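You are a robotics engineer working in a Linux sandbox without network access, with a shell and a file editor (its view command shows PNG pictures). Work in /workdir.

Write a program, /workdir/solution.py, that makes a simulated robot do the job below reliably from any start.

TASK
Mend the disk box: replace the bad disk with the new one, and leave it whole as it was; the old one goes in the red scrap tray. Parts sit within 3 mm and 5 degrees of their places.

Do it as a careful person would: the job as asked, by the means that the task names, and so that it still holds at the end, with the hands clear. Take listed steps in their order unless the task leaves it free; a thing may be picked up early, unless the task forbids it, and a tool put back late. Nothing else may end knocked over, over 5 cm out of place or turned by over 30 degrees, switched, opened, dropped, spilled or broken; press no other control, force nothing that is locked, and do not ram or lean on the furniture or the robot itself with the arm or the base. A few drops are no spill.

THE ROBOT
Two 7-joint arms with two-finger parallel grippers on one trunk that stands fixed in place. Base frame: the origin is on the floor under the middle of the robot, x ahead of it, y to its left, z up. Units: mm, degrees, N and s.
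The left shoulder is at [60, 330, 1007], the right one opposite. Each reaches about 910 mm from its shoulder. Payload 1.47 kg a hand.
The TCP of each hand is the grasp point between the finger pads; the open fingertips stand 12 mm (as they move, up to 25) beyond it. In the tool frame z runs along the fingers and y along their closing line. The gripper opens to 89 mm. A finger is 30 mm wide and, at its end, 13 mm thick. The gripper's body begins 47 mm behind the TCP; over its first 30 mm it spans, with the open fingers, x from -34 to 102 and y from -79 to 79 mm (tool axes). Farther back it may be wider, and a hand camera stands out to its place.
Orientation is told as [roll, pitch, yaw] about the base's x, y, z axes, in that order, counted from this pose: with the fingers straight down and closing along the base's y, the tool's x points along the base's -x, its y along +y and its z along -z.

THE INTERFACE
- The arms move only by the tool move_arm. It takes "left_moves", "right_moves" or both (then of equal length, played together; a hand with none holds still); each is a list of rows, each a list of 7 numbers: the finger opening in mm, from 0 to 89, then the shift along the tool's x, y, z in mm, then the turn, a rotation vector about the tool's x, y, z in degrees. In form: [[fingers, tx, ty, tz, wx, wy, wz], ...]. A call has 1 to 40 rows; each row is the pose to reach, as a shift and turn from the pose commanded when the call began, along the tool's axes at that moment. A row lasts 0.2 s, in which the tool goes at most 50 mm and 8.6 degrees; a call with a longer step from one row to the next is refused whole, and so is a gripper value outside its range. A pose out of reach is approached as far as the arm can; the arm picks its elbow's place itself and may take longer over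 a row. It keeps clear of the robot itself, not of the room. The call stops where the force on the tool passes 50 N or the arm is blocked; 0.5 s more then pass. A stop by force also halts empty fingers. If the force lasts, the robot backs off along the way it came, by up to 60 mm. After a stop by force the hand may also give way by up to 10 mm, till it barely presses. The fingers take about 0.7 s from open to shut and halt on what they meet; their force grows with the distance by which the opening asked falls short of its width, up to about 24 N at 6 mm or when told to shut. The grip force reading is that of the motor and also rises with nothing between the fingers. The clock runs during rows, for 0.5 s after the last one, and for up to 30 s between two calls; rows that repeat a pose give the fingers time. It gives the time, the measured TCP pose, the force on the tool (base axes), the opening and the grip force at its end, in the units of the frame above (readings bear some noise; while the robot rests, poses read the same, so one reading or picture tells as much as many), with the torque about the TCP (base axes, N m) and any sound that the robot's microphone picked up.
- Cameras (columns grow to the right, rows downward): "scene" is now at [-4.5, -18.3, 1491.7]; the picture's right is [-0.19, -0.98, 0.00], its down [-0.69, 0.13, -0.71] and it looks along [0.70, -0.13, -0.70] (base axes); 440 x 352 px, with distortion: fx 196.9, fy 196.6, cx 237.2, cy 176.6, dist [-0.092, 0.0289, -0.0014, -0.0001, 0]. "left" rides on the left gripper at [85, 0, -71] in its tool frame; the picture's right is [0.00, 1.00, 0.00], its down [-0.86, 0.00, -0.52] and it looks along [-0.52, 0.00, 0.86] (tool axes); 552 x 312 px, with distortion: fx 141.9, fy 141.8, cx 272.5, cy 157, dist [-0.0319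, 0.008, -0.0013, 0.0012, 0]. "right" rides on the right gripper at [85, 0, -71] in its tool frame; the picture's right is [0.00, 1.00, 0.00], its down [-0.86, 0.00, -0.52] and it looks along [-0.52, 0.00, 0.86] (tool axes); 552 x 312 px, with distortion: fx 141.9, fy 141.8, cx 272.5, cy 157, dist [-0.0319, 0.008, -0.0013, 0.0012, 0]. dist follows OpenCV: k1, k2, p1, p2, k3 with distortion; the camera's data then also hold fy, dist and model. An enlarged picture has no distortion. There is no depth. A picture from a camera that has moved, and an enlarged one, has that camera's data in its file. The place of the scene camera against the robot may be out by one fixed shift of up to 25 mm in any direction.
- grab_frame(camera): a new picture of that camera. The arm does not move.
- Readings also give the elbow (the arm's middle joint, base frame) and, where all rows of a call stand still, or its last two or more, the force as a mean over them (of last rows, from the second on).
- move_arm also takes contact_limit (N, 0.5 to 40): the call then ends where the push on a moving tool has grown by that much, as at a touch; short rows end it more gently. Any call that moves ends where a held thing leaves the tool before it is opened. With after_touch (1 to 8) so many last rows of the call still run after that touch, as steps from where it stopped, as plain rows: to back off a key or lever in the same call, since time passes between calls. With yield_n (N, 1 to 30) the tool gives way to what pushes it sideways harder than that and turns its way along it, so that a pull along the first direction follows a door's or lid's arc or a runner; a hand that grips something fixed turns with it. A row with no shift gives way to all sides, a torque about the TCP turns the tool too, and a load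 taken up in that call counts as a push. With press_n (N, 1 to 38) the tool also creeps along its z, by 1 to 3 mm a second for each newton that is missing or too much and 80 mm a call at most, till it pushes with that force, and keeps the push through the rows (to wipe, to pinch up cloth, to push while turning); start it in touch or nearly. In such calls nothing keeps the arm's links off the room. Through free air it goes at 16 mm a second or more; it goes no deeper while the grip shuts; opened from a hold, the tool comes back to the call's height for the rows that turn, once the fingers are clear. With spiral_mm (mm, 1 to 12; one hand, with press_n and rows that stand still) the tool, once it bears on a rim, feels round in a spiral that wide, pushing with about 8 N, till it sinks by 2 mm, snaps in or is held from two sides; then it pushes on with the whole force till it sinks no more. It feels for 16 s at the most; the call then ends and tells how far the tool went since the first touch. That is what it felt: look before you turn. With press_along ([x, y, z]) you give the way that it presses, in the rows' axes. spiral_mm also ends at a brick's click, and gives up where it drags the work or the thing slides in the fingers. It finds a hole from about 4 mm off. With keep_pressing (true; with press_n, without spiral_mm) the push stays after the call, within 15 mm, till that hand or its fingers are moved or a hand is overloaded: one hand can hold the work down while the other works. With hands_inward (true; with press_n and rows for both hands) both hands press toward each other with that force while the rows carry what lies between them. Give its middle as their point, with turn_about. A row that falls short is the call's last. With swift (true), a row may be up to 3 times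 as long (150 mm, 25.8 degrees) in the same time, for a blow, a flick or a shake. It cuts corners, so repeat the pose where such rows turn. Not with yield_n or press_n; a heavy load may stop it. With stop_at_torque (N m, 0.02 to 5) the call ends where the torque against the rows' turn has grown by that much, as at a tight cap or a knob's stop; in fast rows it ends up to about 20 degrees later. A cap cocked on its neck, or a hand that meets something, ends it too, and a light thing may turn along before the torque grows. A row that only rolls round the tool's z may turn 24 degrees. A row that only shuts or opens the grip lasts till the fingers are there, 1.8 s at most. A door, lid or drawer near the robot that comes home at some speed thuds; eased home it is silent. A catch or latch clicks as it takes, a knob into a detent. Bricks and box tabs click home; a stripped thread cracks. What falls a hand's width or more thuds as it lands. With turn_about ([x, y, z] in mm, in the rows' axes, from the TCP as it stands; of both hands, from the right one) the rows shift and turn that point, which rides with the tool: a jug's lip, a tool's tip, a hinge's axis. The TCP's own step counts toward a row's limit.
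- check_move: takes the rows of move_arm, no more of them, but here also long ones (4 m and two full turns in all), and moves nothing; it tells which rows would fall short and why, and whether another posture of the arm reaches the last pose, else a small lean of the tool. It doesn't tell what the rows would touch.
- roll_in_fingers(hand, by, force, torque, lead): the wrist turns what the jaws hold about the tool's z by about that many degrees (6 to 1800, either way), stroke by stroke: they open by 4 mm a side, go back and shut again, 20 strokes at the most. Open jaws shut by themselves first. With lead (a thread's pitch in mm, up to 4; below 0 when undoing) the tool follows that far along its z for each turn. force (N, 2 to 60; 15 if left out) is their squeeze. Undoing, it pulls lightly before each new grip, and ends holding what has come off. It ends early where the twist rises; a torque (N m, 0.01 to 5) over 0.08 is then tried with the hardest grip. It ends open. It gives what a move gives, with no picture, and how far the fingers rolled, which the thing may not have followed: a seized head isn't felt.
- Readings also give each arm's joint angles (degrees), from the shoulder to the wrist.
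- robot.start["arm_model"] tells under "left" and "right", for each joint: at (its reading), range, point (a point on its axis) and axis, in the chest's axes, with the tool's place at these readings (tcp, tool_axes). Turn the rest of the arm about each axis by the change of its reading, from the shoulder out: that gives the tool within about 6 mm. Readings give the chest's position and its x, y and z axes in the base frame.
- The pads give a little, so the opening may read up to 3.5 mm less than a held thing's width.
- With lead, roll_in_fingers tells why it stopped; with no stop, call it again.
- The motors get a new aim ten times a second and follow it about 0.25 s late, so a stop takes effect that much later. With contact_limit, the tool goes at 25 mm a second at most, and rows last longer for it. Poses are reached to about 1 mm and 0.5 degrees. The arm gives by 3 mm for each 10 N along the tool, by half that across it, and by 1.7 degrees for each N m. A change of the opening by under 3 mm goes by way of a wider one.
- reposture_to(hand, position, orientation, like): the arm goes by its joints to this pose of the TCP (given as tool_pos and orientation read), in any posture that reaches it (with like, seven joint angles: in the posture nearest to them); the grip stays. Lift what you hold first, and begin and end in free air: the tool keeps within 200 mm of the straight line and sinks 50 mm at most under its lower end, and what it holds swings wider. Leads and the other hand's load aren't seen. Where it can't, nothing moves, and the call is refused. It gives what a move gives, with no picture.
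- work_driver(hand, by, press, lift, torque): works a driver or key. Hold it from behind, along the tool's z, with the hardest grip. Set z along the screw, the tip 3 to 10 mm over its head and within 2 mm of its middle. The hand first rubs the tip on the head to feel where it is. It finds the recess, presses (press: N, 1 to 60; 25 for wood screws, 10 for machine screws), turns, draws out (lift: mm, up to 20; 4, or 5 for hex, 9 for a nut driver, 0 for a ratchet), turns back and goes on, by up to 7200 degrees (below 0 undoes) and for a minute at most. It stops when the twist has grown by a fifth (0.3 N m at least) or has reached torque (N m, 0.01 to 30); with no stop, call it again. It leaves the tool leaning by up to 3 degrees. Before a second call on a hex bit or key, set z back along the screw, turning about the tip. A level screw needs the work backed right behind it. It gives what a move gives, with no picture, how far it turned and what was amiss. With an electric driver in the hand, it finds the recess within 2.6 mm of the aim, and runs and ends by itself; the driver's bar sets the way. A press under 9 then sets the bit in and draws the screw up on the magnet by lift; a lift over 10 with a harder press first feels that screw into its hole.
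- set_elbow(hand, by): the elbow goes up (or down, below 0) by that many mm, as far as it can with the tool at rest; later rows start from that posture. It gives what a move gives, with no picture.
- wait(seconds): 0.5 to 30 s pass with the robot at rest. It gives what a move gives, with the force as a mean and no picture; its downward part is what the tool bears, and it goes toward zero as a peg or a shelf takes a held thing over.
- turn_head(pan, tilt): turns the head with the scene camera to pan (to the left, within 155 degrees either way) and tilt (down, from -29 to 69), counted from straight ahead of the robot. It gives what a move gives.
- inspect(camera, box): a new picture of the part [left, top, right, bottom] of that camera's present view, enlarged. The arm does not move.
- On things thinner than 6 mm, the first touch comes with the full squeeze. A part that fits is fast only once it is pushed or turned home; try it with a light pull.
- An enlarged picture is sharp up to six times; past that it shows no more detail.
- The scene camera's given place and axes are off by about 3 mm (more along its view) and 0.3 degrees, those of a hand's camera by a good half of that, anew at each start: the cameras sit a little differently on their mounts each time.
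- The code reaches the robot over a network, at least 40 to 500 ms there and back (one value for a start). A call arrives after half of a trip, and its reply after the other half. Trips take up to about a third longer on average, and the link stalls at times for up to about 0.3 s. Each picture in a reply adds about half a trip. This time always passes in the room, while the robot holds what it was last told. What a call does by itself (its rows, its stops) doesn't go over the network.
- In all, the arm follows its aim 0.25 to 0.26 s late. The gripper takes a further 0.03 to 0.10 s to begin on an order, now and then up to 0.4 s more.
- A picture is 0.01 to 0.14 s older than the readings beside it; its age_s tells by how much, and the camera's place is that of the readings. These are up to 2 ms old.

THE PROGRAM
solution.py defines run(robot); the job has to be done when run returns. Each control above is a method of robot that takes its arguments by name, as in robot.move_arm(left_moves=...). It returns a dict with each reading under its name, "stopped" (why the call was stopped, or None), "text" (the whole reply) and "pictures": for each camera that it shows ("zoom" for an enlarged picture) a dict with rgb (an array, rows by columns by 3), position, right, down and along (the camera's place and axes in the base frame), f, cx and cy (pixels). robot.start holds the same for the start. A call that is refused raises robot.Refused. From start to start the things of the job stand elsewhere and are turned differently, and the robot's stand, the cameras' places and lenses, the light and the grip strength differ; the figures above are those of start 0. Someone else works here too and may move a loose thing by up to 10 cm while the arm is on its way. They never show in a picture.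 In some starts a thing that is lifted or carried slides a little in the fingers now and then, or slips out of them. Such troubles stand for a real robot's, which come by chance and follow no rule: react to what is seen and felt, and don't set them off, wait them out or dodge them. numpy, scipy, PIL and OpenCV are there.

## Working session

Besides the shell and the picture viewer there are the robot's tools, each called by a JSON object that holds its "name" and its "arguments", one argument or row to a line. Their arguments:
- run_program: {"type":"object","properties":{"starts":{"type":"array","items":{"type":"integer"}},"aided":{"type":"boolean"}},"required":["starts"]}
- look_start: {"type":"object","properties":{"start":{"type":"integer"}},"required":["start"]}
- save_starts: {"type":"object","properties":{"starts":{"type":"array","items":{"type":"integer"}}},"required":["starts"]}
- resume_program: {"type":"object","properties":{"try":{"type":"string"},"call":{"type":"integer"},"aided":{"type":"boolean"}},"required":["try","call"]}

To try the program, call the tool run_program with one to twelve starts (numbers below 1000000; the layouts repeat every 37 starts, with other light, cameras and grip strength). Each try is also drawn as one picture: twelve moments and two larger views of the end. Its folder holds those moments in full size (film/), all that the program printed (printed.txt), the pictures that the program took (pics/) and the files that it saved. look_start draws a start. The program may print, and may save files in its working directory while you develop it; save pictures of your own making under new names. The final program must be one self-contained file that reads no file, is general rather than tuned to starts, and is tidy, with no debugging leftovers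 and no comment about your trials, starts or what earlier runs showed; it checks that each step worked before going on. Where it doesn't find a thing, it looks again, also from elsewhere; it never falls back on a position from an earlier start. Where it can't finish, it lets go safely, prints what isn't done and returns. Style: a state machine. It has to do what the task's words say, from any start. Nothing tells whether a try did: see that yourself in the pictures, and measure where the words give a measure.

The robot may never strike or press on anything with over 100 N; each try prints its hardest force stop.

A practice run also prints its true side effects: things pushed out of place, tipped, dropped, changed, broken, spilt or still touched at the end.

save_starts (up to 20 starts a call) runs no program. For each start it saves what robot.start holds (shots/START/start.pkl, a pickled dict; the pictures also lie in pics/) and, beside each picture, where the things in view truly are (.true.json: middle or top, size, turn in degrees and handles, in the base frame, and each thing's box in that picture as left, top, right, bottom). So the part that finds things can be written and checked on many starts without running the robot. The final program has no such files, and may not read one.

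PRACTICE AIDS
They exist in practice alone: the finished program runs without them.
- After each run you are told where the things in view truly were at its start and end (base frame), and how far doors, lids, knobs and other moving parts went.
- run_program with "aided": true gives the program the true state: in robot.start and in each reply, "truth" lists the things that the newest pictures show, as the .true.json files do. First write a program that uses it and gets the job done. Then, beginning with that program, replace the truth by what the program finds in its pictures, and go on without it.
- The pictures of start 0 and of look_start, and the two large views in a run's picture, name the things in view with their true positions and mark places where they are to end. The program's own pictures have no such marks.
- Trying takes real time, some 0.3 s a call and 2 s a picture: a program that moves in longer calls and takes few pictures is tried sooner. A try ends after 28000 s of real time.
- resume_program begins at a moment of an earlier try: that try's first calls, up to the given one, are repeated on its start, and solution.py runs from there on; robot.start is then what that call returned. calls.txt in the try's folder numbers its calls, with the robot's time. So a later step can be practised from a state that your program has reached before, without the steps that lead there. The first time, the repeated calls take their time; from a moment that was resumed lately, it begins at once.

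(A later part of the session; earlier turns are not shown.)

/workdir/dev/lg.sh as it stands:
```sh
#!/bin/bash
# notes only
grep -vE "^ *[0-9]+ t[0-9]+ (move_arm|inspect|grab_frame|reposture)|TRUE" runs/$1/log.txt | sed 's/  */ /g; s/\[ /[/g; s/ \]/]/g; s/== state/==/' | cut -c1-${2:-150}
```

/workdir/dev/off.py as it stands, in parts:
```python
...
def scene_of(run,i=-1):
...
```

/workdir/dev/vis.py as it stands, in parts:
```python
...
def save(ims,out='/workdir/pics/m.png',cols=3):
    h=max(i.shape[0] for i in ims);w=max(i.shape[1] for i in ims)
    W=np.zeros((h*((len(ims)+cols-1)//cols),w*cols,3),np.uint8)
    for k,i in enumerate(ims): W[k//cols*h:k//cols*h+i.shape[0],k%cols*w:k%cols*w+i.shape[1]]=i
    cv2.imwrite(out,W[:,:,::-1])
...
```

```bash
cd /workdir; cat dev/p5_scene.py; cat dev/p4_arm.py
```

```text
# ---------------------------------------------------------------- what is known of the bench

# tool is the tool's pose in the part's frame, and shape what the camera sees of the part from there.
# The fingers hold width; they open to opening for it, and feel their way in over the last depth.
Grasp = namedtuple('Grasp', 'tool shape width opening depth')


def disk_grasps(colour, usual):
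    """The usual grasp at a disk's top, then deep ones from all round its rim, with the camera on either side."""
    grasps, whole = [Grasp(usual, disk_top(colour), 20, 38, 38)], whole_disk(colour)
    half = np.array(DISK_BODY.size) / 2
    for side, roll, lean in product((0, -20, 20, -40, 40), (0, 180), range(-180, 180, 10)):
        axes = tool_pose((0, 0, 0), 0, lean)
        tool = axes @ shift(side, 0, 32 - abs(axes[:3, 2]) @ half) @ turn(Z, roll)
        if np.all(abs(tool[:3, 3]) < half - 5):
            grasps.append(Grasp(shift(*DISK_BODY.middle) @ tool, whole, 20, 44, 62))
    return grasps


def bar_grasps():
    """The usual grasp, so shallow that the fingertips keep off the disks, then one leaning out over either end."""
    tools = [tool_pose((0, 0, 15.5), -90), tool_pose((0, 30, 8), -90, 35), tool_pose((0, -30, 8), -90, -35)]
    return [Grasp(tool, BAR, 22, 45, 38) for tool in tools]


class Part:
    """A part to be handled.

    The first of grasps is its usual one. shape tells it from straight above, and whole from any side.
    seat is its place in the box's frame, and aside the place where it is best set down.
    pose is where it rests (None if not known), and hold its pose in the tool's frame.
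    """

    def __init__(self, name, height, weight, grasps, seat, aside):
        self.name, self.height, self.weight, self.seat, self.aside = name, height, weight, seat, aside
        self.grasps, self.usual, self.shape, self.whole = grasps, grasps[0], grasps[0].shape, grasps[-1].shape
        self.pose = self.hold = None
        self.fast = False

    def over(self, pose, foot):
        """A pose of the part, raised if need be so that its lowest corner is at the height foot."""
        return raised(pose, max(foot - heights([(self.shape, pose)]).min(), 0))


class Scene:
    def __init__(self):
        self.box = self.tray = self.holder = self.mat = self.furniture = None
        self.lid = Part('lid', LID_HEIGHT, 1.3, [Grasp(tool_pose((0, 0, 26), -90), LID, 18, 50, 38)],
                        shift(z=LID_SEAT), (-110, -150))
        self.bar = Part('clamp bar', BAR_HEIGHT, 0.4, bar_grasps(), shift(z=BAR_SEAT), (-150, 0))
        self.bad = Part('bad disk', DISK_HEIGHT, 4.0, disk_grasps('red', tool_pose((-3, 0, 2), 0, 10)),
                        None, (30, -220))
        self.new = Part('new disk', DISK_HEIGHT, 4.0, disk_grasps('green', tool_pose((-6, 0, 3), 0, 20)),
                        None, (30, -220))
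        self.disks, self.parts = [self.bad, self.new], [self.lid, self.bar, self.bad, self.new]

    def seat(self, part):
        return self.box @ part.seat

    def seated(self, part, distance=3.0, angle=4.0):
        return part.pose is not None and part.seat is not None and near(part.pose, self.seat(part), distance, angle)

    def fitted(self, part):
        return part.fast and self.seated(part)

    def on_bench(self, part):
        return tilt(part.pose) < 4 and abs(part.pose[2, 3] - self.box[2, 3] - part.height) < 4

    def in_tray(self, part):
        middle = apply(inverse(self.tray) @ part.pose, (0, 0, -part.height / 2))
        return bool(np.all(abs(middle) < (45, 30, 40)))

    def near_box(self, point):
        return np.linalg.norm((point - self.box[:3, 3])[:2]) < 380

    def could_rest(self, part, pose):
        """Whether a part in a pose is neither sunk in the bench, nor afloat over it, nor in the other disk."""
        corners = apply(pose, part.whole.corners())
        others = [(disk.whole, disk.pose) for disk in self.disks if disk is not part and disk.pose is not None]
        return (self.near_box(corners.mean(axis=0)) and -20 < corners[:, 2].min() - self.box[2, 3] < 150
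                and not (others and clearance([(part.whole, pose)], others) < -8))

    def move_box(self, pose):
        """Takes a new pose for the box, and with it for the parts that sit in it."""
        for part in filter(self.seated, self.parts):
            part.pose = pose @ part.seat
        self.box = pose

    def open_box(self):
        """The box with its good disk, or with both disks as long as they have not been told apart."""
        slots = [slot for slot in SLOTS if self.bad.seat is None or slot != self.bad.seat[1, 3]]
        labels = GOOD_DISK.blocks if len(slots) == 1 else [DISK_BODY]
        return Shape(OPEN_BOX.blocks + [block for slot in slots for block in Shape(labels).placed(0, slot, DISK_SEAT)])

    def things(self, without=None):
        """All that stands on the bench, as (shape, pose) pairs."""
        things = [(self.open_box(), self.box), (HOLDER, self.holder), (TRAY_WALLS, self.tray)]
        things += [(part.whole, part.pose) for part in self.parts if part is not without]
        return [(shape, pose) for shape, pose in things if pose is not None]

    def room(self, part, pose, grasp):
        """The least gap that the hand has to anything else on its way down to a grasp of the part in a pose."""
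        tool = pose @ grasp.tool
        above = [within_reach(raised(tool @ shift(z=-grasp.depth), height)) for height in (0, 40, 80, 120)]
        return clearance(hands([tool] + above, grasp.opening), self.things(part) + self.furniture)

    def takes(self, part, pose, grasp):
        """Whether there is reach and room for a grasp of the part in a pose."""
        tool = pose @ grasp.tool
        return tilt(tool) > 90 and overreach(tool) < -6 and self.room(part, pose, grasp) > 2

    def passage(self, part, grasp, start, goal):
        """The least height of its foot at which the part can be carried from over one pose to over another."""
        things, margin = self.things(part) + self.furniture, 10 if part is self.lid else 16
        foot = self.box[2, 3] + 20
        while foot < self.box[2, 3] + 270:
            ends = [part.over(pose, foot) @ grasp.tool for pose in (start, goal)]
            tools = [swing(*ends, share) for share in np.linspace(0, 1, 14)]
            lack = max(margin - clearance([(part.shape, tool @ inverse(grasp.tool)) for tool in tools], things),
                       5 - clearance(hands(tools, grasp.width), things))
            if lack < 0:
                break
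            foot += lack + 0.5
        return foot

    def map_mat(self, view):
        """Notes where the bench's mat shows bare, and from its edges where the bench and the placard are."""
        steps = np.arange(-350, 351, 2.5)
        points = apply(self.box, np.stack(np.meshgrid(steps, steps, [0.0], indexing='ij'), -1)[:, :, 0])
        pixels = view.project(points)
        mat, green = (view.sample(view.channel(colour), pixels) for colour in ('mat', 'board'))
        bare = (mat > 0.035) & (green < np.median(green[mat > 0.035]) + 0.1) & view.shows(pixels)
        count, patches, sizes, _ = cv2.connectedComponentsWithStats(cv2.erode(bare.astype(np.uint8), np.ones((3, 3))))
        if count < 2:
            raise Trouble('the bench was not found')
        self.mat = points, bare
        if self.furniture is None:
            mat = patches == 1 + np.argmax(sizes[1:, cv2.CC_STAT_AREA])
            xs, ys = (steps[mat.sum(axis=axis) > 20] for axis in (1, 0))
            self.furniture = [(BENCH, self.box @ shift(xs[0] - BENCH_RIM, ys[0] - BENCH_RIM)),
                              (PLACARD, self.box @ shift(xs[-1], ys[0]) @ turn(Y, PLACARD_LEAN))]
            note('bench', xs[0], xs[-1], ys[0])  # dev

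    def free_places(self, part, yaw=0):
        """Poses, well apart, in which the part can stand on the mat, the nearest to its preferred place first."""
        points, bare = self.mat
        window = (np.ptp(apply(turn(Z, yaw), part.shape.corners()), axis=0)[1::-1] + 28) // 5 * 2 + 1
        places = points[::2, ::2][cv2.blur(bare.astype(np.float32), window.astype(int))[::2, ::2] > 0.985]
        places = places[np.argsort(np.linalg.norm(places - apply(self.box, (*part.aside, 0)), axis=1))[:1000]]
        while len(places):
            pose = shift(*places[0] + part.height * Z) @ turn(Z, heading(self.box) + yaw)
            free = (overreach(part.over(pose, self.box[2, 3] + 150) @ part.usual.tool) < 0
                    and clearance([(part.shape, pose)], self.things(part)) > 12 and self.takes(part, pose, part.usual))
            places = places[np.linalg.norm(places - places[0], axis=1) > (25 if free else 1)]
            if free:
                yield pose


# ---------------------------------------------------------------- arm and camera

class Trouble(Exception):
    """A step did not work."""


class Dropped(Trouble):
    """The held part has left the fingers."""


class Stuck(Trouble):
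    """A trouble that is not likely to pass with another try."""


SHOULDER = np.array([60.0, -330.0, 1007.0])
EASY_JOINTS = [5, 0, 10, 90, -5, 70, -165]


def overreach(tool):
    """By how much a tool pose lies beyond the right arm's reach."""
    axis = tool[:3, 2]
    back = SHOULDER - (tool[:3, 3] - 247 * axis)
    return np.linalg.norm(back - 76 * unit(back - (back @ axis) * axis)) - 649


def within_reach(tool):
    """The tool pose, drawn level toward the shoulder until it is reached with ease."""
    while overreach(tool) > -6:
        tool = shift(*2 * unit((SHOULDER - tool[:3, 3]) * (1, 1, 0))) @ tool
    return tool


def swing(start, end, share):
    """Blends two tool poses, turning about the vertical on the side on which the wrist has play."""
    first, last = (wrap(heading(pose) + 100) - 100 for pose in (start, end))
    return spun(blend(spun(start, -first), spun(end, -last), share), first + share * (last - first))


def pose_of(reading, side):
    pose = shift(*reading[f'{side}_tool_pos'])
    pose[:3, :3] = Rotation.from_euler('xyz', reading[f'{side}_orientation'], degrees=True).as_matrix()
    return pose @ DOWN


class Arm:
    """The right arm. aim is the commanded tool pose, from which the rows of a move are counted."""

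    def __init__(self, robot):
        self.robot, self.reading = robot, robot.start
        self.aim, self.opening = self.pose, 89.0
        self.heard = ''

    @property
    def pose(self):
        return pose_of(self.reading, 'right')

    @property
    def width(self):
        return self.reading['right_width']

    @property
    def force(self):
        return np.array(self.reading['right_wrist_force'])

    @property
    def snapped(self):
        """Whether a catch was heard to take, and not to let go since."""
        return self.heard.rfind('snap') > self.heard.rfind('pop')

    def rows(self, poses):
        return [[self.opening, *to_six(inverse(self.aim) @ pose).round(3).tolist()] for pose in poses]

    def reaches(self, poses):
        """Whether the arm could go through the poses from where it is."""
        way = [swing(a, b, share) for a, b in zip([self.aim] + poses, poses) for share in (0.25, 0.5, 0.75, 1)]
        return 'fall short' not in self.robot.check_move(right_moves=self.rows(way))['text']

    def follow(self, poses, trust=0.6, **options):
        """Runs through the poses, a row each; tells whether it got to the end without a stop.

        trust is the weight of the last pose, against the measured one, in the new aim. Under load the arm lags.
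        """
        for first in range(0, len(poses), 40):
            batch = poses[first:first + 40]
            self.reading = self.robot.move_arm(right_moves=self.rows(batch), **options)
            self.heard += ''.join(line for line in self.reading['text'].splitlines() if line.startswith('heard'))
            stop, loaded = self.reading['stopped'], np.linalg.norm(self.force) > 10
            short = 'out of reach' in self.reading['text'] or (gap(self.pose, batch[-1])[0] > 12 and not loaded)
            self.aim = self.pose if stop or short else blend(self.pose, batch[-1], 1.0 if loaded else trust)
            if stop and 'left the tool' in stop:
                raise Dropped('the part slipped out of the fingers')
            if stop:
                return False
        return True

    def glide(self, path, speed=160.0):
        """Goes to a pose, or along a path of poses over 0 to 1, starting and ending softly."""
        if not callable(path):
            path = partial(swing, self.aim, path)
        marks = [path(part) for part in np.linspace(0, 1, 13)]
        distance, angle = 12 * np.max([gap(a, b) for a, b in zip(marks, marks[1:])], axis=0)
        count = int(np.ceil(max(distance / speed, angle / 38) * np.pi / 2 / 0.2)) + 2
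        offset = inverse(marks[0]) @ self.aim
        parts = (1 - np.cos(np.pi * np.arange(1, count + 1) / count)) / 2
        if not self.follow([path(part) @ blend(offset, np.eye(4), min(1, 4 * part)) for part in parts]):
            raise Trouble('the arm was stopped on its way')
        if gap(marks[-1], self.pose)[0] > 12:
            raise Trouble('the arm fell short of its aim')

    def feel(self, target, limit, step=4.0):
        """Creeps toward a pose; tells whether it met a push of limit (N) on the way."""
        distance, angle = gap(self.aim, target)
        count = int(max(distance / step, angle / 3)) + 1
        poses = [blend(self.aim, target, (row + 1) / count) for row in range(count)]
        return not self.follow(poses, contact_limit=limit)

    def settle(self, target):
        """Trims what is left of the way to a pose that the tool is about at."""
        for _ in range(2):
            distance, angle = gap(target, self.pose)
            if distance < 1.0 and angle < 0.6:
                break
            self.follow([self.aim @ from_six(0.7 * to_six(inverse(self.pose) @ target))] * 2)

    def push(self, force, steps, until):
        """Feels its way to a vertical force on the tool, with none from the side; tells whether until() came true."""
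        for _ in range(steps):
            if until():
                return True
            self.follow([shift(*np.clip(0.2 * (self.force - force * Z), -1.2, 1.2)) @ self.aim] * 3, trust=1.0)
        return until()

    def fingers(self, opening):
        self.opening = float(opening)
        self.follow([self.aim] * 3)

    def reposture(self, target):
        orientation = Rotation.from_matrix((target @ DOWN)[:3, :3]).as_euler('xyz', degrees=True)
        self.reading = self.robot.reposture_to(hand='right', position=target[:3, 3].tolist(),
                                               orientation=orientation.tolist(), like=EASY_JOINTS)
        self.aim = self.pose

    def cramped(self):
        joints = self.reading['right_joint angles']
        return abs(joints[0]) > 60 or abs(joints[2]) > 60 or abs(joints[4]) > 80


class Camera:
    """The right hand's camera."""

    def __init__(self, robot, arm):
        self.robot, self.arm = robot, arm
        self.mount, self.white = np.eye(4), np.ones(3)
        self.finder = View(robot.start['pictures']['right'])
        self.offset = inverse(arm.pose) @ self.finder.given

    def wide(self):
        return View(self.robot.grab_frame(camera='right')['pictures']['right'], self.mount, self.white)

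    def zoom(self, points, margin=14):
        """An enlarged view of the points."""
        self.finder.given = self.arm.pose @ self.offset
        pixels = self.finder.project(points)
        low = np.clip(pixels.min(axis=0) - margin, 0, self.finder.size - 60)
        high = np.clip(pixels.max(axis=0) + margin, low + 60, self.finder.size)
        reply = self.robot.inspect(camera='right', box=[int(value) for value in (*low, *high)])
        return View(reply['pictures']['zoom'], self.mount, self.white)
```

```bash
cd /workdir; dev/lg.sh 024_start303 140 | tail -75; echo ======; dev/lg.sh 024_start304 140 | tail -50
```

```text
 == grasp new disk
 measure new disk [50.5 -133.7 152.8 -0.5 0.2 0.] 0.94 [51.1 -133.7 152.3 0. 0. 0.] 0.94
 measure new disk [50.9 -133.6 152.6 -0. 0.2 -0.] 0.94 [51.6 -133.6 152.3 0. 0. -0.] 0.94
 == lift new disk
 level 148.50 129.32
 FORCED DROP new disk [-0.4 0. 106.6]
 TROUBLE the part slipped out of the fingers
 == plan new disk
 == locate new disk
 track box False [-0.1 -0.9 0. 0. 0. -0.2] 0.95
 search new disk (([-56.7 -128.3 147. 0. 0. -13.], 0.30))
 survey new disk [-42.6 -133.2 121. -0.7 -60.3 -0.1] 0.81
 survey new disk [-42.4 -132.6 120.6 -0.8 -60.2 -0.1] 0.81
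 surveyed [-42.4 -132.6 120.6 -0.8 -60.2 -0.1]
 == plan new disk
 room -36.99 goal [0. -24. 159.4 0. 0. 0.]
 == plan_rescue new disk
 rescue 2 49
152 t0 check_move
153 t0 check_move
154 t0 check_move
155 t0 check_move
156 t0 check_move
157 t0 check_move
158 t0 check_move
159 t0 check_move
160 t0 check_move
161 t0 check_move
 TROUBLE the new disk lies where the fingers cannot take it
 == plan new disk
 == locate new disk
 track box False [0.2 -0.5 0. 0. 0. -0.2] 0.95
 search new disk (([-55.7 -129.2 147. 0. 0. -15.], 0.29))
 survey new disk [-42.2 -133.3 120.8 -0.7 -60.3 -0.2] 0.80
 survey new disk [-42.3 -132.7 121. -0.8 -60.1 -0.] 0.80
 surveyed [-42.3 -132.7 121. -0.8 -60.1 -0.]
 == plan new disk
 room -36.45 goal [0. -24. 159.4 0. 0. 0.]
 == plan_rescue new disk
 rescue 2 51
180 t0 check_move
 grip [-11.1 0. -21.5 -15.7 0. -179.3] goal [30. -225. 147. 0. 0. -0.]
 == grasp new disk
 measure edge-on new disk [-43.1 -133.8 120.2 0. -60.2 -0.2] 0.71
 measure edge-on new disk [-43.8 -134.1 119.9 0.1 -60.3 -0.2] 0.83
 == lift new disk
 level 77.96 61.38
 hold new disk [-0.2 0.5 -0.1 0. 0.1 0.3] 0.89 0.89
 == set_aside new disk
 hold new disk [-1.3 0.4 0.3 0.1 0.1 0.3] 0.95 0.91
 hold new disk [-1.6 0.6 -0.6 0.2 -0.1 0.4] 0.88 0.88
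 lower stop 0.42 1.90
 lower stop 0.32 2.20
 == check new disk
 measure edge-on new disk [30.6 -224.7 147. 0.1 -0.1 -0.3] 0.68
 == plan new disk
 room 78.29 goal [0. -24. 159.4 0. 0. 0.]
 == grasp new disk
 TROUBLE the arm fell short of its aim
 == plan new disk
 room 78.29 goal [0. -24. 159.4 0. 0. 0.]
 == grasp new disk
 TROUBLE the arm fell short of its aim
 == plan new disk
 room 78.29 goal [0. -24. 159.4 0. 0. 0.]
 == grasp new disk
 TROUBLE the arm fell short of its aim
 == plan new disk
 room 78.29 goal [0. -24. 159.4 0. 0. 0.]
 == grasp new disk
 TROUBLE the arm fell short of its aim
 == plan new disk
 room 78.29 goal [0. -24. 159.4 0. 0. 0.]
 == grasp new disk
 TROUBLE the arm fell short of its aim
======
 measure new disk [49.9 -134.9 152.7 -0.1 0.3 -0.1] 0.94 [51.6 -135. 151.9 0. 0. -0.] 0.94
 == lift new disk
 level 148.50 129.61
 FORCED DROP new disk [-0.2 0.1 137.2]
 TROUBLE the part slipped out of the fingers
 == plan new disk
 == locate new disk
 track box False [-0.6 -0.7 0. 0. 0. -0.3] 0.93
 search new disk (([39.9 -133.4 159.4 0. 0. 0.], 0.30))
 survey new disk [49.6 -134.7 152.1 -0.4 0. -0.2] 0.81
 surveyed [49.6 -134.7 152.1 -0.4 0. -0.2]
 == plan new disk
 room 31.96 goal [0. -24. 159.4 0. 0. 0.]
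 == grasp new disk
 measure new disk [48.7 -134.4 153.1 0.1 0.5 -0.1] 0.94 [50. -134.4 152.1 0. 0. -0.1] 0.94
 measure new disk [49.4 -134.4 152.5 0. 0.2 -0.1] 0.94 [50.2 -134.4 152.1 0. 0. -0.1] 0.94
 == lift new disk
 level 148.50 129.45
 FORCED DROP new disk [0.2 -0.2 106.8]
 TROUBLE the part slipped out of the fingers
 == plan new disk
 == locate new disk
 track box False [-0.3 -0.4 0. 0. 0. -0.2] 0.91
 search new disk (([-66.3 187.9 159.4 0. 0. 4.], 0.19))
 recognise [11. -112.2 227.5 37.5 2.2 171.] 0.39
 search new disk (([86.4 -129.6 147. 0. 0. -13.], 0.15))
 recognise [47. -116.2 161.4 -25. -126.1 -32.5] 0.25
 search new disk (([86.7 -130.3 147. 0. 0. -15.], 0.16))
 recognise [57.1 -120. 158.6 -24.6 -130. -31.4] 0.26
 TROUBLE the new disk was not found
 == plan new disk
 == locate new disk
 track box False [-0.5 -0.5 0. 0. 0. -0.2] 0.92
 search new disk (([-52.4 185. 147. 0. 0. 28.], 0.19))
 recognise [46.1 -117.7 193.7 151.4 -13.6 -89.7] 0.36
 search new disk (([89. -131.2 147. 0. 0. -13.], 0.15))
 recognise [-32.2 -2.7 213.7 35.9 72.9 22.7] 0.23
 search new disk (([86.3 -128.1 147. 0. 0. -15.], 0.16))
 recognise None 0.00
 TROUBLE the new disk was not found
 == plan new disk
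 == locate new disk
 track box False [-0.6 -0.6 0. 0. 0. -0.2] 0.91
 search new disk (([-52.4 185.8 147. 0. 0. 28.], 0.20))
 recognise None 0.00
 search new disk (([85.6 -129.4 147. 0. 0. -13.], 0.15))
 recognise [-32.5 -2.2 213.6 35.9 72.9 22.7] 0.23
 search new disk (([85. -128.8 147. 0. 0. -15.], 0.16))
 recognise None 0.00
 TROUBLE the new disk was not found
```

```bash
cd /workdir; cat dev/p2_vision.py; cat dev/p9_dev.py; cat dev/x_drop.py; cat dev/off.py
```

```text
# ---------------------------------------------------------------- pictures

class View:
    """One picture with its camera. mount corrects the camera's given place; white is the colour of white."""

    def __init__(self, picture, mount=np.eye(4), white=(1.0, 1.0, 1.0)):
        self.given = shift(*picture['position'])
        axes = np.column_stack([picture[name] for name in ('right', 'down', 'along')])
        self.given[:3, :3] = Rotation.from_matrix(axes).as_matrix()
        self.mount = mount
        self.focal = np.array([picture['f'], picture.get('fy', picture['f'])])
        self.middle = np.array([picture['cx'], picture['cy']])
        self.dist = picture.get('dist')
        self.rgb = np.asarray(picture['rgb'], np.float32) / np.asarray(white, np.float32)
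        self.size = np.array(self.rgb.shape[1::-1])
        self.channels = {}
        self.picture = picture  # dev

    @property
    def pose(self):
        return self.given @ self.mount

    @property
    def eye(self):
        return self.pose[:3, 3]

    def project(self, points):
        local = apply(inverse(self.pose), points)
        depth = np.maximum(local[..., 2], 1e-3)
        x, y = np.clip(local[..., 0] / depth, -4, 4), np.clip(local[..., 1] / depth, -4, 4)
        if self.dist is not None:
            k1, k2, p1, p2, k3 = self.dist
            r2 = x * x + y * y
            gain = 1 + r2 * (k1 + r2 * (k2 + r2 * k3))
            x, y = (x * gain + 2 * p1 * x * y + p2 * (r2 + 2 * x * x),
                    y * gain + 2 * p2 * x * y + p1 * (r2 + 2 * y * y))
        return np.stack([x, y], -1) * self.focal + self.middle

    def at_height(self, pixel, height):
        """Where the ray through a pixel meets a level plane, or None."""
        flat = (np.asarray(pixel, float) - self.middle) / self.focal
        if self.dist is not None:
            flat = cv2.undistortPoints(flat.reshape(1, 1, 2), np.eye(3), np.asarray(self.dist, float)).ravel()
        ray = self.pose[:3, :3] @ np.r_[flat, 1.0]
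        reach = (height - self.eye[2]) / ray[2]
        return self.eye + reach * ray if reach > 0 else None

    def shows(self, pixels, margin=2):
        return np.all((pixels >= margin) & (pixels <= self.size - 1 - margin), axis=-1)

    def channel(self, colour):
        """A picture that is high where things have this colour, about 1 above their surroundings."""
        if colour not in self.channels:
            rgb = cv2.GaussianBlur(self.rgb, (0, 0), 0.7)
            r, g, b = np.moveaxis(rgb / np.percentile(rgb.mean(axis=2), 97), 2, 0)
            light = np.sqrt((r + g + b) / 3 + 0.02) * 2
            self.channels[colour] = {
                'any': lambda: 1.3 * np.sqrt(np.dstack([r, g, b]) + 0.02),
                'dark': lambda: -light,
                'white': lambda: light,
                'pale': lambda: 2 * light + 4 * (r - g),
                'orange': lambda: 4 * np.clip(np.minimum(r - g, g - b), 0, None),
                'green': lambda: 4 * np.clip(g - np.maximum(r, b), 0, None),
                'board': lambda: np.clip(2 * (g - np.maximum(r, b)) / (g + 0.1), 0, 0.7),
                'red': lambda: 3 * np.clip(r - g - abs(g - b), 0, None),
                'tray': lambda: np.clip(2 * (r - g - abs(g - b)) / (r + 0.15), -0.5, None),
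                'mat': lambda: (g - r - abs(g - b)) / (g + 0.1),
            }[colour]().astype(np.float32)
        return self.channels[colour]

    @staticmethod
    def sample(image, pixels):
        """The image's values at an array of pixels with two leading axes."""
        return cv2.remap(image, pixels.astype(np.float32), None, cv2.INTER_LINEAR, borderMode=cv2.BORDER_REPLICATE)

    def fall(self, colour, inner, outer):
        """By how much the colour is stronger at the inner pixels than at the outer; with 'any', how they differ."""
        change = self.sample(self.channel(colour), inner) - self.sample(self.channel(colour), outer)
        return np.linalg.norm(change, axis=-1) if colour == 'any' else change

    def read(self, colour, points):
        """The colour's strength at those of the points that the picture holds."""
        pixels = self.project(points)
        pixels = pixels[self.shows(pixels)]
        return self.sample(self.channel(colour), pixels[None])[0] if len(pixels) else np.zeros(0)

    def patches(self, colour, count):
        """The four corners of each of the largest compact patches of a colour."""
        mask = (self.channel(colour) > 0.25).astype(np.uint8)
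        rims = [rim for rim in cv2.findContours(mask, cv2.RETR_LIST, cv2.CHAIN_APPROX_NONE)[0]
                if -cv2.contourArea(rim, True) > max(60, 0.7 * cv2.contourArea(cv2.convexHull(rim)))]
        hulls = sorted(map(cv2.convexHull, rims), key=cv2.contourArea, reverse=True)[:count]
        return [cv2.approxPolyN(hull.astype(np.float32), 4).reshape(4, 2).astype(float)
                for hull in hulls if len(hull) >= 4]

    def spots(self, colour, count):
        """The pixels of the strongest small patches of a colour."""
        image = self.channel(colour)
        width = int(max(9, self.focal[0] / 11)) | 1
        if colour == 'dark':
            image = cv2.morphologyEx(image, cv2.MORPH_TOPHAT, np.ones((width, width), np.uint8))
        image = cv2.GaussianBlur(image, (0, 0), width / 6)
        rows, columns = np.nonzero(image >= cv2.dilate(image, np.ones((width, width), np.uint8)))
        order = np.argsort(-image[rows, columns])[:count]
        return [(columns[i], rows[i]) for i in order if image[rows[i], columns[i]] > 0.12]


# ---------------------------------------------------------------- models of things

# A block has no outline of its own if its colour is None, and is a flat label if one of its sides is 0.
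Block = namedtuple('Block', 'middle size colour bevel', defaults=(None, 0.0))
Outline = namedtuple('Outline', 'points along outward colours')


def hidden_by(blocks, eye, points):
    """Which points are hidden from the eye by the blocks."""
    hidden = np.zeros(len(points), bool)
    rays = eye - points
    rays = np.where(abs(rays) < 1e-6, 1e-6, rays)
    for block in blocks:
        half = np.array(block.size) / 2 - 0.5 * block.bevel - 0.1
        if half.min() > 0:
            a, b = (block.middle - half - points) / rays, (block.middle + half - points) / rays
            hidden |= np.maximum(np.minimum(a, b).max(axis=1), 0) < np.minimum(np.maximum(a, b).min(axis=1), 1)
    return hidden


def block_edges(block, eye, spacing):
    """Points on the edges that bound a block as the eye sees it, with each edge's way and its outward side."""
    middle, half = np.array(block.middle, float), np.array(block.size, float) / 2
    faces = half == 0 if half.min() == 0 else half > 0

    def facing(axis, side):
        return faces[axis] and side * (eye[axis] - middle[axis]) > half[axis] - block.bevel

    for axis in range(3):
        i, j = (axis + 1) % 3, (axis + 2) % 3
        length = half[axis] - block.bevel - 1.5
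        if length <= 0:
            continue
        along = np.eye(3)[axis]
        steps = np.linspace(-length, length, max(3, int(2 * length / spacing) + 1))
        for side_i, side_j in ((1, 1), (1, -1), (-1, 1), (-1, -1)):
            seen_i, seen_j = facing(i, side_i), facing(j, side_j)
            if seen_i == seen_j:
                continue
            corner = side_i * np.eye(3)[i] + side_j * np.eye(3)[j]
            points = middle + corner * (half - block.bevel) + steps[:, None] * along
            outward = unit(np.cross(along, points - eye))
            outward *= np.sign(outward @ (corner * half))[:, None]
            yield points + block.bevel * outward, np.tile(along, (len(steps), 1)), outward


class Shape:
    """A thing made of blocks. In a search, patches of key_colour are taken to lie within spread of a key point."""

    def __init__(self, blocks, key_colour=None, keys=(), spread=10.0):
        self.blocks, self.key_colour, self.keys, self.spread = list(blocks), key_colour, list(keys), spread

    def seen(self, pose, view, points, screens):
        """Which of some points in the thing's own frame the view can show; screens are (shape, pose) pairs."""
        points = apply(pose, points)
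        keep = view.shows(view.project(points), 4)
        points += 0.5 * unit(view.eye - points)
        for shape, place in [(self, pose), *screens]:
            keep &= ~hidden_by(shape.blocks, apply(inverse(place), view.eye), apply(inverse(place), points))
        return keep

    def outline(self, pose, view, screens=(), spacing=3.0):
        """The edge points that the view can show, in the thing's own frame."""
        eye = apply(inverse(pose), view.eye)
        edges = [(*edge, [block.colour] * len(edge[0])) for block in self.blocks if block.colour
                 for edge in block_edges(block, eye, spacing)]
        if not edges:
            return Outline(*np.zeros((3, 0, 3)), np.zeros(0, str))
        points, along, outward, colours = map(np.concatenate, zip(*edges))
        keep = self.seen(pose, view, points, screens)
        for colour in set(colours) - {'any'}:
            alike = [block for block in self.blocks if block.colour == colour]
            keep &= (colours != colour) | ~hidden_by(alike, eye, points + 1.5 * outward + 150 * unit(points - eye))
        return Outline(points[keep], along[keep], outward[keep], colours[keep])

    def corners(self):
        signs = np.array([(x, y, z) for x in (-1, 1) for y in (-1, 1) for z in (-1, 1)])
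        return np.concatenate([block.middle + signs * block.size / 2 for block in self.blocks])

    def marks(self):
        """The corners of the blocks that have an outline."""
        return Shape([block for block in self.blocks if block.colour]).corners()

    def placed(self, x=0.0, y=0.0, z=0.0):
        return [block._replace(middle=np.add(block.middle, (x, y, z))) for block in self.blocks]


def solids(things):
    """The middles and the half edges of the solid blocks of (shape, pose) pairs."""
    rows = [(apply(pose, block.middle), (pose[:3, :3] * block.size).T / 2)
            for shape, pose in things for block in shape.blocks if min(block.size) > 0]
    return map(np.array, zip(*rows))


def heights(things):
    """The heights of all corners of a list of (shape, pose) pairs."""
    return np.concatenate([apply(pose, shape.corners())[:, 2] for shape, pose in things])


def clearance(things, others):
    """About the least gap between two lists of (shape, pose) pairs; below 0 where they overlap."""
    (middles, edges), (other_middles, other_edges) = solids(things), solids(others)
    a, b = np.broadcast_arrays(edges[:, None], other_edges[None])
    crossed = np.cross(a[:, :, :, None], b[:, :, None]).reshape(*a.shape[:2], 9, 3)
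    axes = unit(np.concatenate([a, b, crossed + 1e-6], axis=2))
    apart = abs(np.einsum('nmak,nmk->nma', axes, middles[:, None] - other_middles))
    spans = abs(np.einsum('nmak,nmek->nmae', axes, np.concatenate([a, b], axis=2))).sum(axis=3)
    return (apart - spans).max(axis=2).min()


# ---------------------------------------------------------------- fitting models to pictures

Fit = namedtuple('Fit', 'pose quality')
NO_FIT = Fit(None, 0.0)


def contrast(shape, pose, view, offsets, reach, screens=()):
    """How well the shape's outline parts its colours from their surroundings, for each offset of the pose."""
    outline = shape.outline(pose, view, screens, spacing=max(3.0, 2 * reach))
    if len(outline.points) < 8:
        return np.zeros(len(offsets))
    total = np.zeros(len(offsets))
    for colour in set(outline.colours):
        points, outward = (part[outline.colours == colour] for part in (outline.points, outline.outward))
        inner, outer = (view.project(offsets[:, None] + apply(pose, points + way * outward)) for way in (-reach, reach))
        total += np.clip(view.fall(colour, inner, outer), -0.3, 0.7).sum(axis=1)
    return total / (len(outline.points) + 8)


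def grid(radius, step, a=X, b=Y):
    steps = np.arange(-np.ceil(radius / step), np.ceil(radius / step) + 1) * step
    return np.array([i * a + j * b for i in steps for j in steps])


def best_of(shape, poses, views, offsets, reach, screens=()):
    """The best match among the poses, each tried at all of the offsets."""
    best = Fit(poses[0], -np.inf)
    for pose in poses:
        scores = np.mean([contrast(shape, pose, view, offsets, reach, screens) for view in views], axis=0)
        if scores.max() > best.quality:
            best = Fit(shift(*offsets[scores.argmax()]) @ pose, scores.max())
    return best


Match = namedtuple('Match', 'view points pixels normals scale expected')


def match_edges(shape, pose, view, reach, screens):
    """For each point of the outline, the edge in the picture that lies within reach (mm) of it."""
    outline = shape.outline(pose, view, screens)
    if not len(outline.points):
        return None
    points = apply(pose, outline.points)
    pixels = view.project(points)
    normals = unit(view.project(apply(pose, outline.points + 0.5 * outline.along)) - pixels)[:, ::-1] * (1, -1)
    scale = np.sum((view.project(apply(pose, outline.points + outline.outward)) - pixels) * normals, axis=1)
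    normals, scale = normals * np.sign(scale)[:, None], abs(scale)
    span = np.maximum(reach * scale, 2.0)
    steps = np.arange(-np.ceil(span.max()) - 1, np.ceil(span.max()) + 1.1, 0.5)
    inner, outer = (pixels[:, None] + (steps + side)[:, None] * normals[:, None] for side in (-1, 1))
    falls = np.zeros((len(points), len(steps)))
    for colour in set(outline.colours):
        own = outline.colours == colour
        falls[own] = view.fall(colour, inner[own], outer[own])
    peaks = (falls >= np.roll(falls, 1, 1)) & (falls > np.roll(falls, -1, 1)) & (abs(steps) <= span[:, None])
    best = np.argmax(falls * peaks * np.exp(-0.7 * (steps / span[:, None]) ** 2), axis=1).clip(1, len(steps) - 2)
    before, top, after = (falls[np.arange(len(points)), best + k] for k in (-1, 0, 1))
    found = peaks[np.arange(len(points)), best] & (top > 0.09)
    offset = steps[best] + 0.25 * (before - after) / np.minimum(before - 2 * top + after, -1e-6)
    return Match(view, outline.points[found], (pixels + offset[:, None] * normals)[found], normals[found],
                 scale[found], len(points))


def misfit(match, pose):
    """How far the matched edges lie from the outline, in units of what is to be expected."""
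    apart = np.sum((match.view.project(apply(pose, match.points)) - match.pixels) * match.normals, axis=1)
    return apart / np.hypot(0.3, 0.2 * match.scale)


def fit(shape, pose, views, freedom, reach=3.0, screens=(), frame=None, mount_freedom=None):
    """Fits the shape's pose to the views.

    freedom tells how far the pose may be off along and about the axes of frame (its own if left out).
    With mount_freedom the camera's mount is fitted too, and set in the views.
    """
    frame = pose if frame is None else frame
    rest, mount = inverse(frame) @ pose, views[0].mount
    freedom = np.r_[freedom, np.zeros(6) if mount_freedom is None else mount_freedom]
    free = freedom > 0

    def place(values):
        change = np.zeros(12)
        change[free] = values * freedom[free]
        if mount_freedom is not None:
            for view in views:
                view.mount = mount @ from_six(change[6:])
        return frame @ from_six(change[:6]) @ rest

    def residuals(values):
        placed = place(values)
        errors = np.concatenate([misfit(match, placed) for match in matches])
        return np.r_[np.sign(errors) * softness * np.sqrt(np.log1p((errors / softness) ** 2)), 2 * values]

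    values = np.zeros(free.sum())
    for span, softness in ((reach, reach * 1.5), (reach * 0.6, reach), (1.2, 1.5), (0.8, 1.0)):
        matches = [match for view in views if (match := match_edges(shape, place(values), view, span, screens))]
        if sum(len(match.points) for match in matches) < 12:
            return Fit(place(values * 0), 0.0)
        values = least_squares(residuals, values, diff_step=1e-3, max_nfev=12).x
    pose = place(values)
    good = sum(np.sum(abs(misfit(match, pose)) < 2.5) for match in matches)
    return Fit(pose, good / (sum(match.expected for match in matches) + 4))


def best_first(fits):
    return sorted(fits, key=lambda found: -found.quality)


def search(shape, views, rest, yaws, rises, allowed):
    """The likeliest poses of an upright shape in wide views; it lies as high as rest, or higher by one of rises."""
    view, found = views[0], []
    spread = grid(shape.spread, 4 + shape.spread / 10)
    for pixel, key in product(view.spots(shape.key_colour, 30), apply(rest, shape.keys)):
        points = [view.at_height(pixel, key[2] + rise) for rise in rises]
        points = [point for point in points if point is not None and allowed(point)]
        if points:
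            point = points[len(points) // 2]
            poses = [shift(*point) @ turn(Z, yaw) @ shift(*-key) @ rest for yaw in yaws]
            found.append(best_of(shape, poses, views, np.concatenate([other - point + spread for other in points]), 4))
    return best_first(narrow(shape, pose, views, 8, 8) for pose, _ in best_first(found)[:5])


def narrow(shape, pose, views, radius, angle, screens=()):
    """The best match within a radius and a turn about the vertical from a pose."""
    reach = max(1.5, np.linalg.norm(views[0].eye - pose[:3, 3]) / views[0].focal[0], radius / 25)
    poses = [spun(pose, yaw) for yaw in np.linspace(-angle, angle, 2 * int(np.ceil(angle / 2.5)) + 1)]
    return best_of(shape, poses, views, grid(radius, reach), reach, screens)



def label_poses(shape, view):
    """The poses in which one of the shape's coloured labels would cover a four-cornered patch of an enlarged view."""
    lens = np.array([[view.focal[0], 0, view.middle[0]], [0, view.focal[1], view.middle[1]], [0, 0, 1]])
    for label in shape.blocks:
        if label.colour not in ('red', 'green', 'board'):
            continue
        a, b = np.diag(label.size)[np.array(label.size) > 0] / 2
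        corners = label.middle + np.array([a + b, a - b, -a - b, b - a])
        for patch, way, roll in product(view.patches(label.colour, 5), (1, -1), range(4)):
            _, turns, shifts, errors = cv2.solvePnPGeneric(corners, np.roll(patch[::way], roll, 0), lens, None,
                                                           flags=cv2.SOLVEPNP_IPPE)
            for rotation, place, error in zip(turns, shifts, errors):
                if error < 3 and np.isfinite(rotation).all():
                    pose = view.pose @ from_six(np.r_[place.ravel(), np.degrees(rotation.ravel())])
                    if not hidden_by(shape.blocks, apply(inverse(pose), view.eye), corners.mean(axis=0)[None]).any():
                        yield pose


def labelled(shape, pose, views, screens):
    """Whether the shape's red or green labels, if it has any, are seen to have their colour."""
    labels, colours = [block for block in shape.blocks if block.colour in ('red', 'green')], []
    for label, view in product(labels, views):
        points = label.middle + grid(0.4, 0.1, *np.diag(label.size)[np.array(label.size) > 0])
        colours.extend(view.read(label.colour, apply(pose, points[shape.seen(pose, view, points, screens)])))
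    return not labels or np.sum(np.array(colours) > 0.25) > 0.45 * len(colours)


def recognise(shape, views, guesses, allowed, screens):
    """The best fit of a shape in enlarged views, starting from the guesses and from what its labels tell."""
    poses = [pose for view in views for pose in label_poses(shape, view) if allowed(pose)]
    told = best_first(best_of(shape, [pose], views, grid(3, 3), 3.0, screens) for pose in poses)
    fits = [fit(shape, pose, views, [10] * 6, 8, screens) for pose in guesses + [pose for pose, _ in told[:8]]]
    fits = best_first(found for found in fits if allowed(found.pose) and labelled(shape, found.pose, views, screens))
    fits = [fit(shape, pose, views, [5] * 6, 3, screens) for pose, _ in fits[:3]]
    return best_first(fits + [NO_FIT])[0]



# ---- development logging
import pickle, time
np.set_printoptions(suppress=True, precision=1, linewidth=400)
_log = []
_kept = []
_state = {'n': 0, 'truth': None, 'box': None}


def _fmt(a):
    if isinstance(a, (float, np.floating)): return '%.2f' % a
    if isinstance(a, (list, tuple)): return '(' + ', '.join(_fmt(x) for x in a) + ')'
    return str(a)


def note(*a):
    with open('log.txt', 'a') as f: f.write('    ' + ' '.join(_fmt(x) for x in a) + '\n')


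def keep(name, kind, view, pose, job):
    _kept.append(dict(n=_state['n'], name=name, kind=kind, pose=pose, tool=job.arm.pose, width=job.arm.width, mount=view.mount,
                      white=job.camera.white, box=job.scene.box, truth=_state['truth'], pic=view.picture if kind in ('search', 'survey', 'bench') or (job.grip is not None and job.grip is not job.part.usual) else None,
                      scene={k: v for k, v in vars(job.scene).items() if isinstance(v, np.ndarray)}, poses=[p.pose for p in job.scene.parts], seat=job.scene.bad.seat, grip=None if job.grip is None else job.grip.tool, given=view.given))
    pickle.dump(_kept, open('kept.pkl', 'wb'))


class spy:
    def __init__(s, robot):
        s._r = robot; s.start = robot.start; s.Refused = robot.Refused; s._seen = {}

    def __getattr__(s, name):
        f = getattr(s._r, name)
        def call(**kw):
            try:
                r = _hook(s, name, f, kw)
            except s.Refused as e:
                note('REFUSED', name, e); raise
            _state['n'] += 1
            line = '%3d t%.0f %s' % (_state['n'], r.get('time_s', 0), name)
            if name in ('move_arm', 'reposture_to', 'wait', 'set_elbow'):
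                extra = [l for l in r['text'].split('\n') if l and not l.startswith(('left_', 'right_', 'chest', 'head', 'time_s', 'right joints', 'left joints'))]
                line += ' n%d %s %s %s F%s w%.1f j%s %s' % (len(kw.get('right_moves', [])), 'cl%g' % kw['contact_limit'] if 'contact_limit' in kw else '', r['right_tool_pos'], r['right_orientation'], r['right_wrist_force'], r['right_width'], [int(j) for j in r['right_joint angles']], ' | '.join(e[:110] for e in extra))
            else:
                line += ' '.join(l for l in r['text'].split('\n') if l.startswith('heard'))
            if r.get('truth'):
                _state['truth'] = r['truth']
                for t in r['truth']:
                    if 'centre' in t and 'foot_top_z' in t and 'plug' not in t['name']:
                        v = (t['centre'], t['yaw'], t['tilt'])
                        if s._seen.get(t['name']) != v:
                            line += '\n        TRUE %s %s yaw %s tilt %s' % (t['name'], *v)
                        s._seen[t['name']] = v
            with open('log.txt', 'a') as fh: fh.write(line + '\n')
            return r
        return call


_drops = {}      # steps left -> (sideways distance, height above the start) at which the fingers open


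def _hook(s, name, f, kw):
    job = _state.get('job')
    if name == 'move_arm' and job and job.steps and job.holding and len(job.steps) in _drops and 'right_moves' in kw and job.part.pose is not None:
        side, up = _drops[len(job.steps)]
        for i, row in enumerate(kw['right_moves']):
            way = (job.arm.aim @ from_six(np.array(row[1:])) @ job.part.hold - job.part.pose)[:3, 3]
            if np.hypot(*way[:2]) >= side and way[2] >= up:
                del _drops[len(job.steps)]
                rows = [list(r) for r in kw['right_moves'][:i + 2]]
                for r in rows[i:]: r[0] = job.grip.width + 7.0
                f(right_moves=rows)
                r = f(right_moves=[[0.0] + [0.0] * 6] * 3)
                note('FORCED DROP', job.part.name, way)
                r['stopped'] = 'the held thing left the tool'
                return r
    return f(**kw)


def _rng(robot):
    return np.random.default_rng(int(np.asarray(robot.start['pictures']['scene']['rgb']).astype(np.int64).sum()))


class DropJob(Job):
    """Drops the new disk over the holder until it rests askew, then lets the job go on."""
    count, crowd = 0, True

    def plan(self):
        scene = self.scene
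        if self.part is scene.new and scene.new.pose is not None:
            if near(scene.new.pose, raised(scene.holder, DISK_IN_HOLDER), 5, 3):
                self.count += 1
                if self.count <= 4:
                    _drops[len(self.steps)] = (0, self.rng.uniform(70, 138))
                self.tries = 0
        state = Job.plan(self)
        if state == 'grasp' and len(self.steps) == 2 and self.crowd:
            self.crowd = False
            scene.bar.grasps = scene.bar.grasps[1:][::int(self.rng.choice([1, -1]))]
            return 'plan_rescue'
        if len(self.steps) == 1: raise SystemExit
        return state


def run(robot):
    robot = spy(robot)
    job = _state['job'] = DropJob(robot)
    job.rng = _rng(robot)
    job.crowd = job.rng.random() < 0.5
    try:
        job.run()
    except SystemExit:
        print('all but the lid')
import sys,glob,pickle,os
import numpy as np
src=''.join(open(f).read() for f in sorted(glob.glob('/workdir/dev/p[1-8]_*.py')))
src=''.join(l for l in src.splitlines(True) if not l.rstrip().endswith('# dev') or 'self.picture' in l)
exec(compile(src,'sol','exec'))
np.set_printoptions(suppress=True,precision=1,linewidth=300)
def scene_of(run,i=-1):
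    K=pickle.load(open('/workdir/runs/%s/kept.pkl'%run,'rb'))
    k=K[i]; s=Scene()
    for n,v in k['scene'].items(): setattr(s,n,v)
    for p,q in zip(s.parts,k['poses']): p.pose=q
    s.bad.seat=s.new.seat=k['seat']
    w=[x for x in K if x['kind']=='search']
    s.map_mat(View(w[0]['pic'],k['mount'],k['white']))
    s.map_mat(View(w[-1]['pic'],k['mount'],k['white']))
    return s,K
```

```bash
cd /workdir; grep -n "" runs/024_start303/log.txt | awk -F: '$1>=1' | grep -A22 "== state check new disk" | cut -c1-260 | tail -24; ls runs/024_start304/pics | tail -12; grep TRUE runs/024_start304/log.txt | tail -3
```

```text
374:    == state check new disk
375:201 t0 inspect
376:    measure edge-on new disk [  30.6 -224.7  147.     0.1   -0.1   -0.3] 0.68
377:    == state plan new disk
378:    room 78.29 goal [  0.  -24.  159.4   0.    0.    0. ]
379:    == state grasp new disk
380:202 t422 move_arm n5  [691.6, -403.6, 973.5] [0.1, -9.8, 180.0] F[0.7, 0.7, -0.2] w43.7 j[-167, -61, 115, 36, 49, 108, -21] 
381:203 t430 move_arm n40  [682.7, -402.9, 974.6] [-0.6, -19.7, -11.6] F[0.0, 0.6, 0.7] w37.7 j[-175, -16, 168, 101, 1, 42, -175] right hand out of reach, approached as far as the arm can: row 35 (row 35: joint 1, 7 at its end (1 is at the 
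382:204 t431 move_arm n5  [682.8, -401.7, 969.8] [-1.1, -19.6, -11.0] F[0.3, 0.1, -0.5] w37.7 j[-174, -17, 167, 101, 1, 42, -175] right hand out of reach, approached as far as the arm can: row 2 (row 2: joint 1, 7 at its end (1 is at the sh
383:    TROUBLE the arm fell short of its aim
384:205 t432 move_arm n3  [682.8, -401.7, 970.0] [-1.1, -19.6, -11.0] F[-0.7, -0.1, -0.2] w37.7 j[-174, -17, 167, 101, 1, 42, -175] 
385:206 t434 move_arm n7  [669.0, -397.2, 1012.1] [-1.1, -19.6, -11.0] F[-0.3, 0.3, -1.4] w37.7 j[-172, -12, 165, 100, 0, 47, -174] 
386:207 t436 move_arm n6  [667.5, -397.9, 1060.1] [-1.1, -19.6, -11.0] F[0.6, -0.5, 0.6] w37.7 j[-170, -11, 163, 94, 0, 54, -175] 
387:    == state plan new disk
388:    room 78.29 goal [  0.  -24.  159.4   0.    0.    0. ]
389:    == state grasp new disk
390:208 t437 move_arm n7  [669.4, -397.7, 1044.6] [-1.2, -19.5, -10.2] F[-0.9, -0.8, 1.4] w37.7 j[-175, -11, 169, 96, 0, 52, -175] right hand out of reach, approached as far as the arm can: row 2 (row 2: joint 1, 7 at its end (1 is at the sh
391:    TROUBLE the arm fell short of its aim
392:209 t438 move_arm n3  [669.8, -397.2, 1044.9] [-1.1, -19.5, -10.2] F[0.1, -0.3, -0.4] w37.7 j[-175, -11, 169, 96, 0, 52, -175] 
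393:210 t441 move_arm n7  [653.9, -393.6, 1087.5] [-1.1, -19.6, -10.2] F[-0.4, 1.1, 0.4] w37.7 j[-173, -8, 167, 94, -1, 58, -175] 
394:211 t442 move_arm n3  [653.9, -393.7, 1087.1] [-1.1, -19.5, -10.2] F[0.4, 0.1, 0.0] w37.7 j[-173, -8, 167, 94, -1, 58, -175] 
395:    == state plan new disk
396:    room 78.29 goal [  0.  -24.  159.4   0.    0.    0. ]
197_zoom.json
197_zoom.png
200_right.json
200_right.png
201_zoom.json
201_zoom.png
205_right.json
205_right.png
206_zoom.json
206_zoom.png
208_right.json
208_right.png
        TRUE new disk [724.0, -315.0, 819.0] yaw -90.0 tilt 0
        TRUE new disk [725.0, -315.0, 832.0] yaw -90.0 tilt 0
        TRUE new disk [735.0, -315.0, 831.0] yaw -90.0 tilt 19
```

```bash
cd /workdir/dev; python3 - <<'E'
from off import *
from PIL import Image
s,K=scene_of('024_start304')
b=[k for k in K if k['kind']=='bench']
print(len(b))
ims=[Image.fromarray(np.asarray(k['pic']['rgb']).astype(np.uint8)) for k in b[-3:]]
print([i.size for i in ims])
W=sum(i.size[0] for i in ims); H=max(i.size[1] for i in ims)
m=Image.new('RGB',(W,H)); x=0
for i in ims: m.paste(i,(x,0)); x+=i.size[0]
m.save('/tmp/m.png')
E
cat p3_models.py
```

```text
11
[(552, 315), (552, 315), (552, 315)]
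# ---------------------------------------------------------------- the parts

# The box's frame lies on the bench under its middle, with x from its front to its back. The frames of lid,
# bar and disks lie in the middle of their top faces, with the box's axes when they are in their seats.
LID_HEIGHT, BAR_HEIGHT, DISK_HEIGHT = 59.0, 47.6, 147.0
LID_SEAT, BAR_SEAT, DISK_SEAT, DISK_IN_HOLDER = 177.6, 172.8, 159.4, 152.0
TRAY_FLOOR, BENCH_RIM = 4.0, 18.0
SLOTS = (24.0, -24.0)
DISK_BODY = Block((0, 0, -DISK_HEIGHT / 2), (102, 20, DISK_HEIGHT))
DISK_BOARD = Block((0, 8.9, -117), (90, 0, 50), 'board')


def disk_top(colour):
    """A disk, told by the two labels on its top."""
    labels = [Block((x, 0, 0), (30.2, 16.1, 0), colour) for x in (-31, 31)]
    return Shape([DISK_BODY] + labels, colour, [label.middle for label in labels])


def whole_disk(colour):
    """A disk, told by its outline, its circuit board and all of its labels."""
    body = Block((0, 0, -73.9), (101.3, 17.8, 146.8), 'any')
    type_plate = Block((0, -8.9, -91), (80.6, 0, 86), 'any')
    stickers = [Block((0, y, -18.1), (45.3, 0, 24.7), colour) for y in (-10.3, 10.3)]
    return Shape([body, DISK_BOARD, type_plate] + stickers + disk_top(colour).blocks[1:])


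def right_way_round(disk, pose, views, screens):
    """Of a disk's pose and its twin, turned half round, the one that puts the circuit board where it shows.

    Where it shows in neither, it is on the left, as in the holder and in the box.
    """
    points = DISK_BOARD.middle + grid(20, 4, 2 * X, Z)

    def shown(pose, view):
        green = view.read('board', apply(pose, points[disk.seen(pose, view, points, screens)]))
        return np.sum(green - 0.05) * abs(unit(view.eye - apply(pose, DISK_BOARD.middle)) @ pose[:3, 1])

    return max(pose, pose @ turn(Z, 180), key=lambda pose: sum(shown(pose, view) for view in views) + pose[1, 1])


def gripper(width, padding=0.0):
    """The gripper and the wrist in the tool's frame."""
    tip = 25 - 13 * (width / 89) ** 2
    blocks = [Block((0, 0, -97), (72, 164, 100)), Block((-39, 0, -130), (78, 80, 60)),
              Block((0, 0, -220), (100, 100, 150))]
    for side in (-1, 1):
        blocks += [Block((0, side * (width / 2 + 6.5), tip - 35), (30, 13, 70)),
                   Block((0, side * (width / 2 + 22), tip - 57), (36, 36, 36))]
    return Shape([block._replace(size=np.add(block.size, 2 * padding)) for block in blocks])


def hands(tools, width):
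    """The gripper and its camera at each of the tool poses, as (shape, pose) pairs."""
    shape = Shape(gripper(width).blocks + [Block((70, 0, -76), (68, 90, 58))])
    return [(shape, tool) for tool in tools]


LID = Shape([Block((0, 0, 8.8), (17.4, 59.2, 15.6), 'dark', 2.75), Block((0, 0, 0), (127.4, 116.1, 0), 'pale'),
             Block((0, 0, -LID_HEIGHT / 2), (127.4, 116.1, LID_HEIGHT))], 'dark', [(0, 0, 10)])
BAR = Shape([Block((0, 0, -5.65), (21.8, 103.9, 11.3), 'orange', 1.9)]
            + [Block((0, y, 19 - BAR_HEIGHT), (11, 11, 38), 'orange') for y in (-46.7, 46.7)],
            'orange', [(0, 0, -6)], 35)
GOOD_DISK = disk_top('white')
BODY = Shape([Block((0, 0, 59.5), (127, 116, 119)), Block((-65.15, 0, 64.55), (0, 99.2, 94.1), 'dark')])
CLOSED_BOX = Shape(BODY.blocks + LID.placed(z=LID_SEAT), 'dark', [(0, 0, LID_SEAT + 10)])
OPEN_BOX = Shape(BODY.blocks + [Block((0, 0, 122.35), (119.5, 108.2, 5.7), 'dark')]
                 + [Block((0, y, 128.5), (6, 6, 7)) for y in (-46.7, 46.7)])
HOLDER = Shape([Block((0, 0, 2.5), (122, 54, 5)), Block((0, 0, 22.5), (114, 32, 45))])
TRAY = Shape([Block((0, 0, 20), (177, 127, 40), 'tray')], 'tray', [(0, 0, 20)], 70)
TRAY_WALLS = Shape([Block((x, 0, 20), (3, 130, 40)) for x in (-88.5, 88.5)]
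                   + [Block((0, y, 20), (180, 3, 40)) for y in (-63.5, 63.5)])
# The bench's frame lies at its front right corner, the placard's at its foot, from where it leans back.
BENCH = Shape([Block((400, 700, -30), (800, 1400, 60))])
PLACARD, PLACARD_LEAN = Shape([Block((15, 700, 150), (30, 1400, 300))]), 25
```

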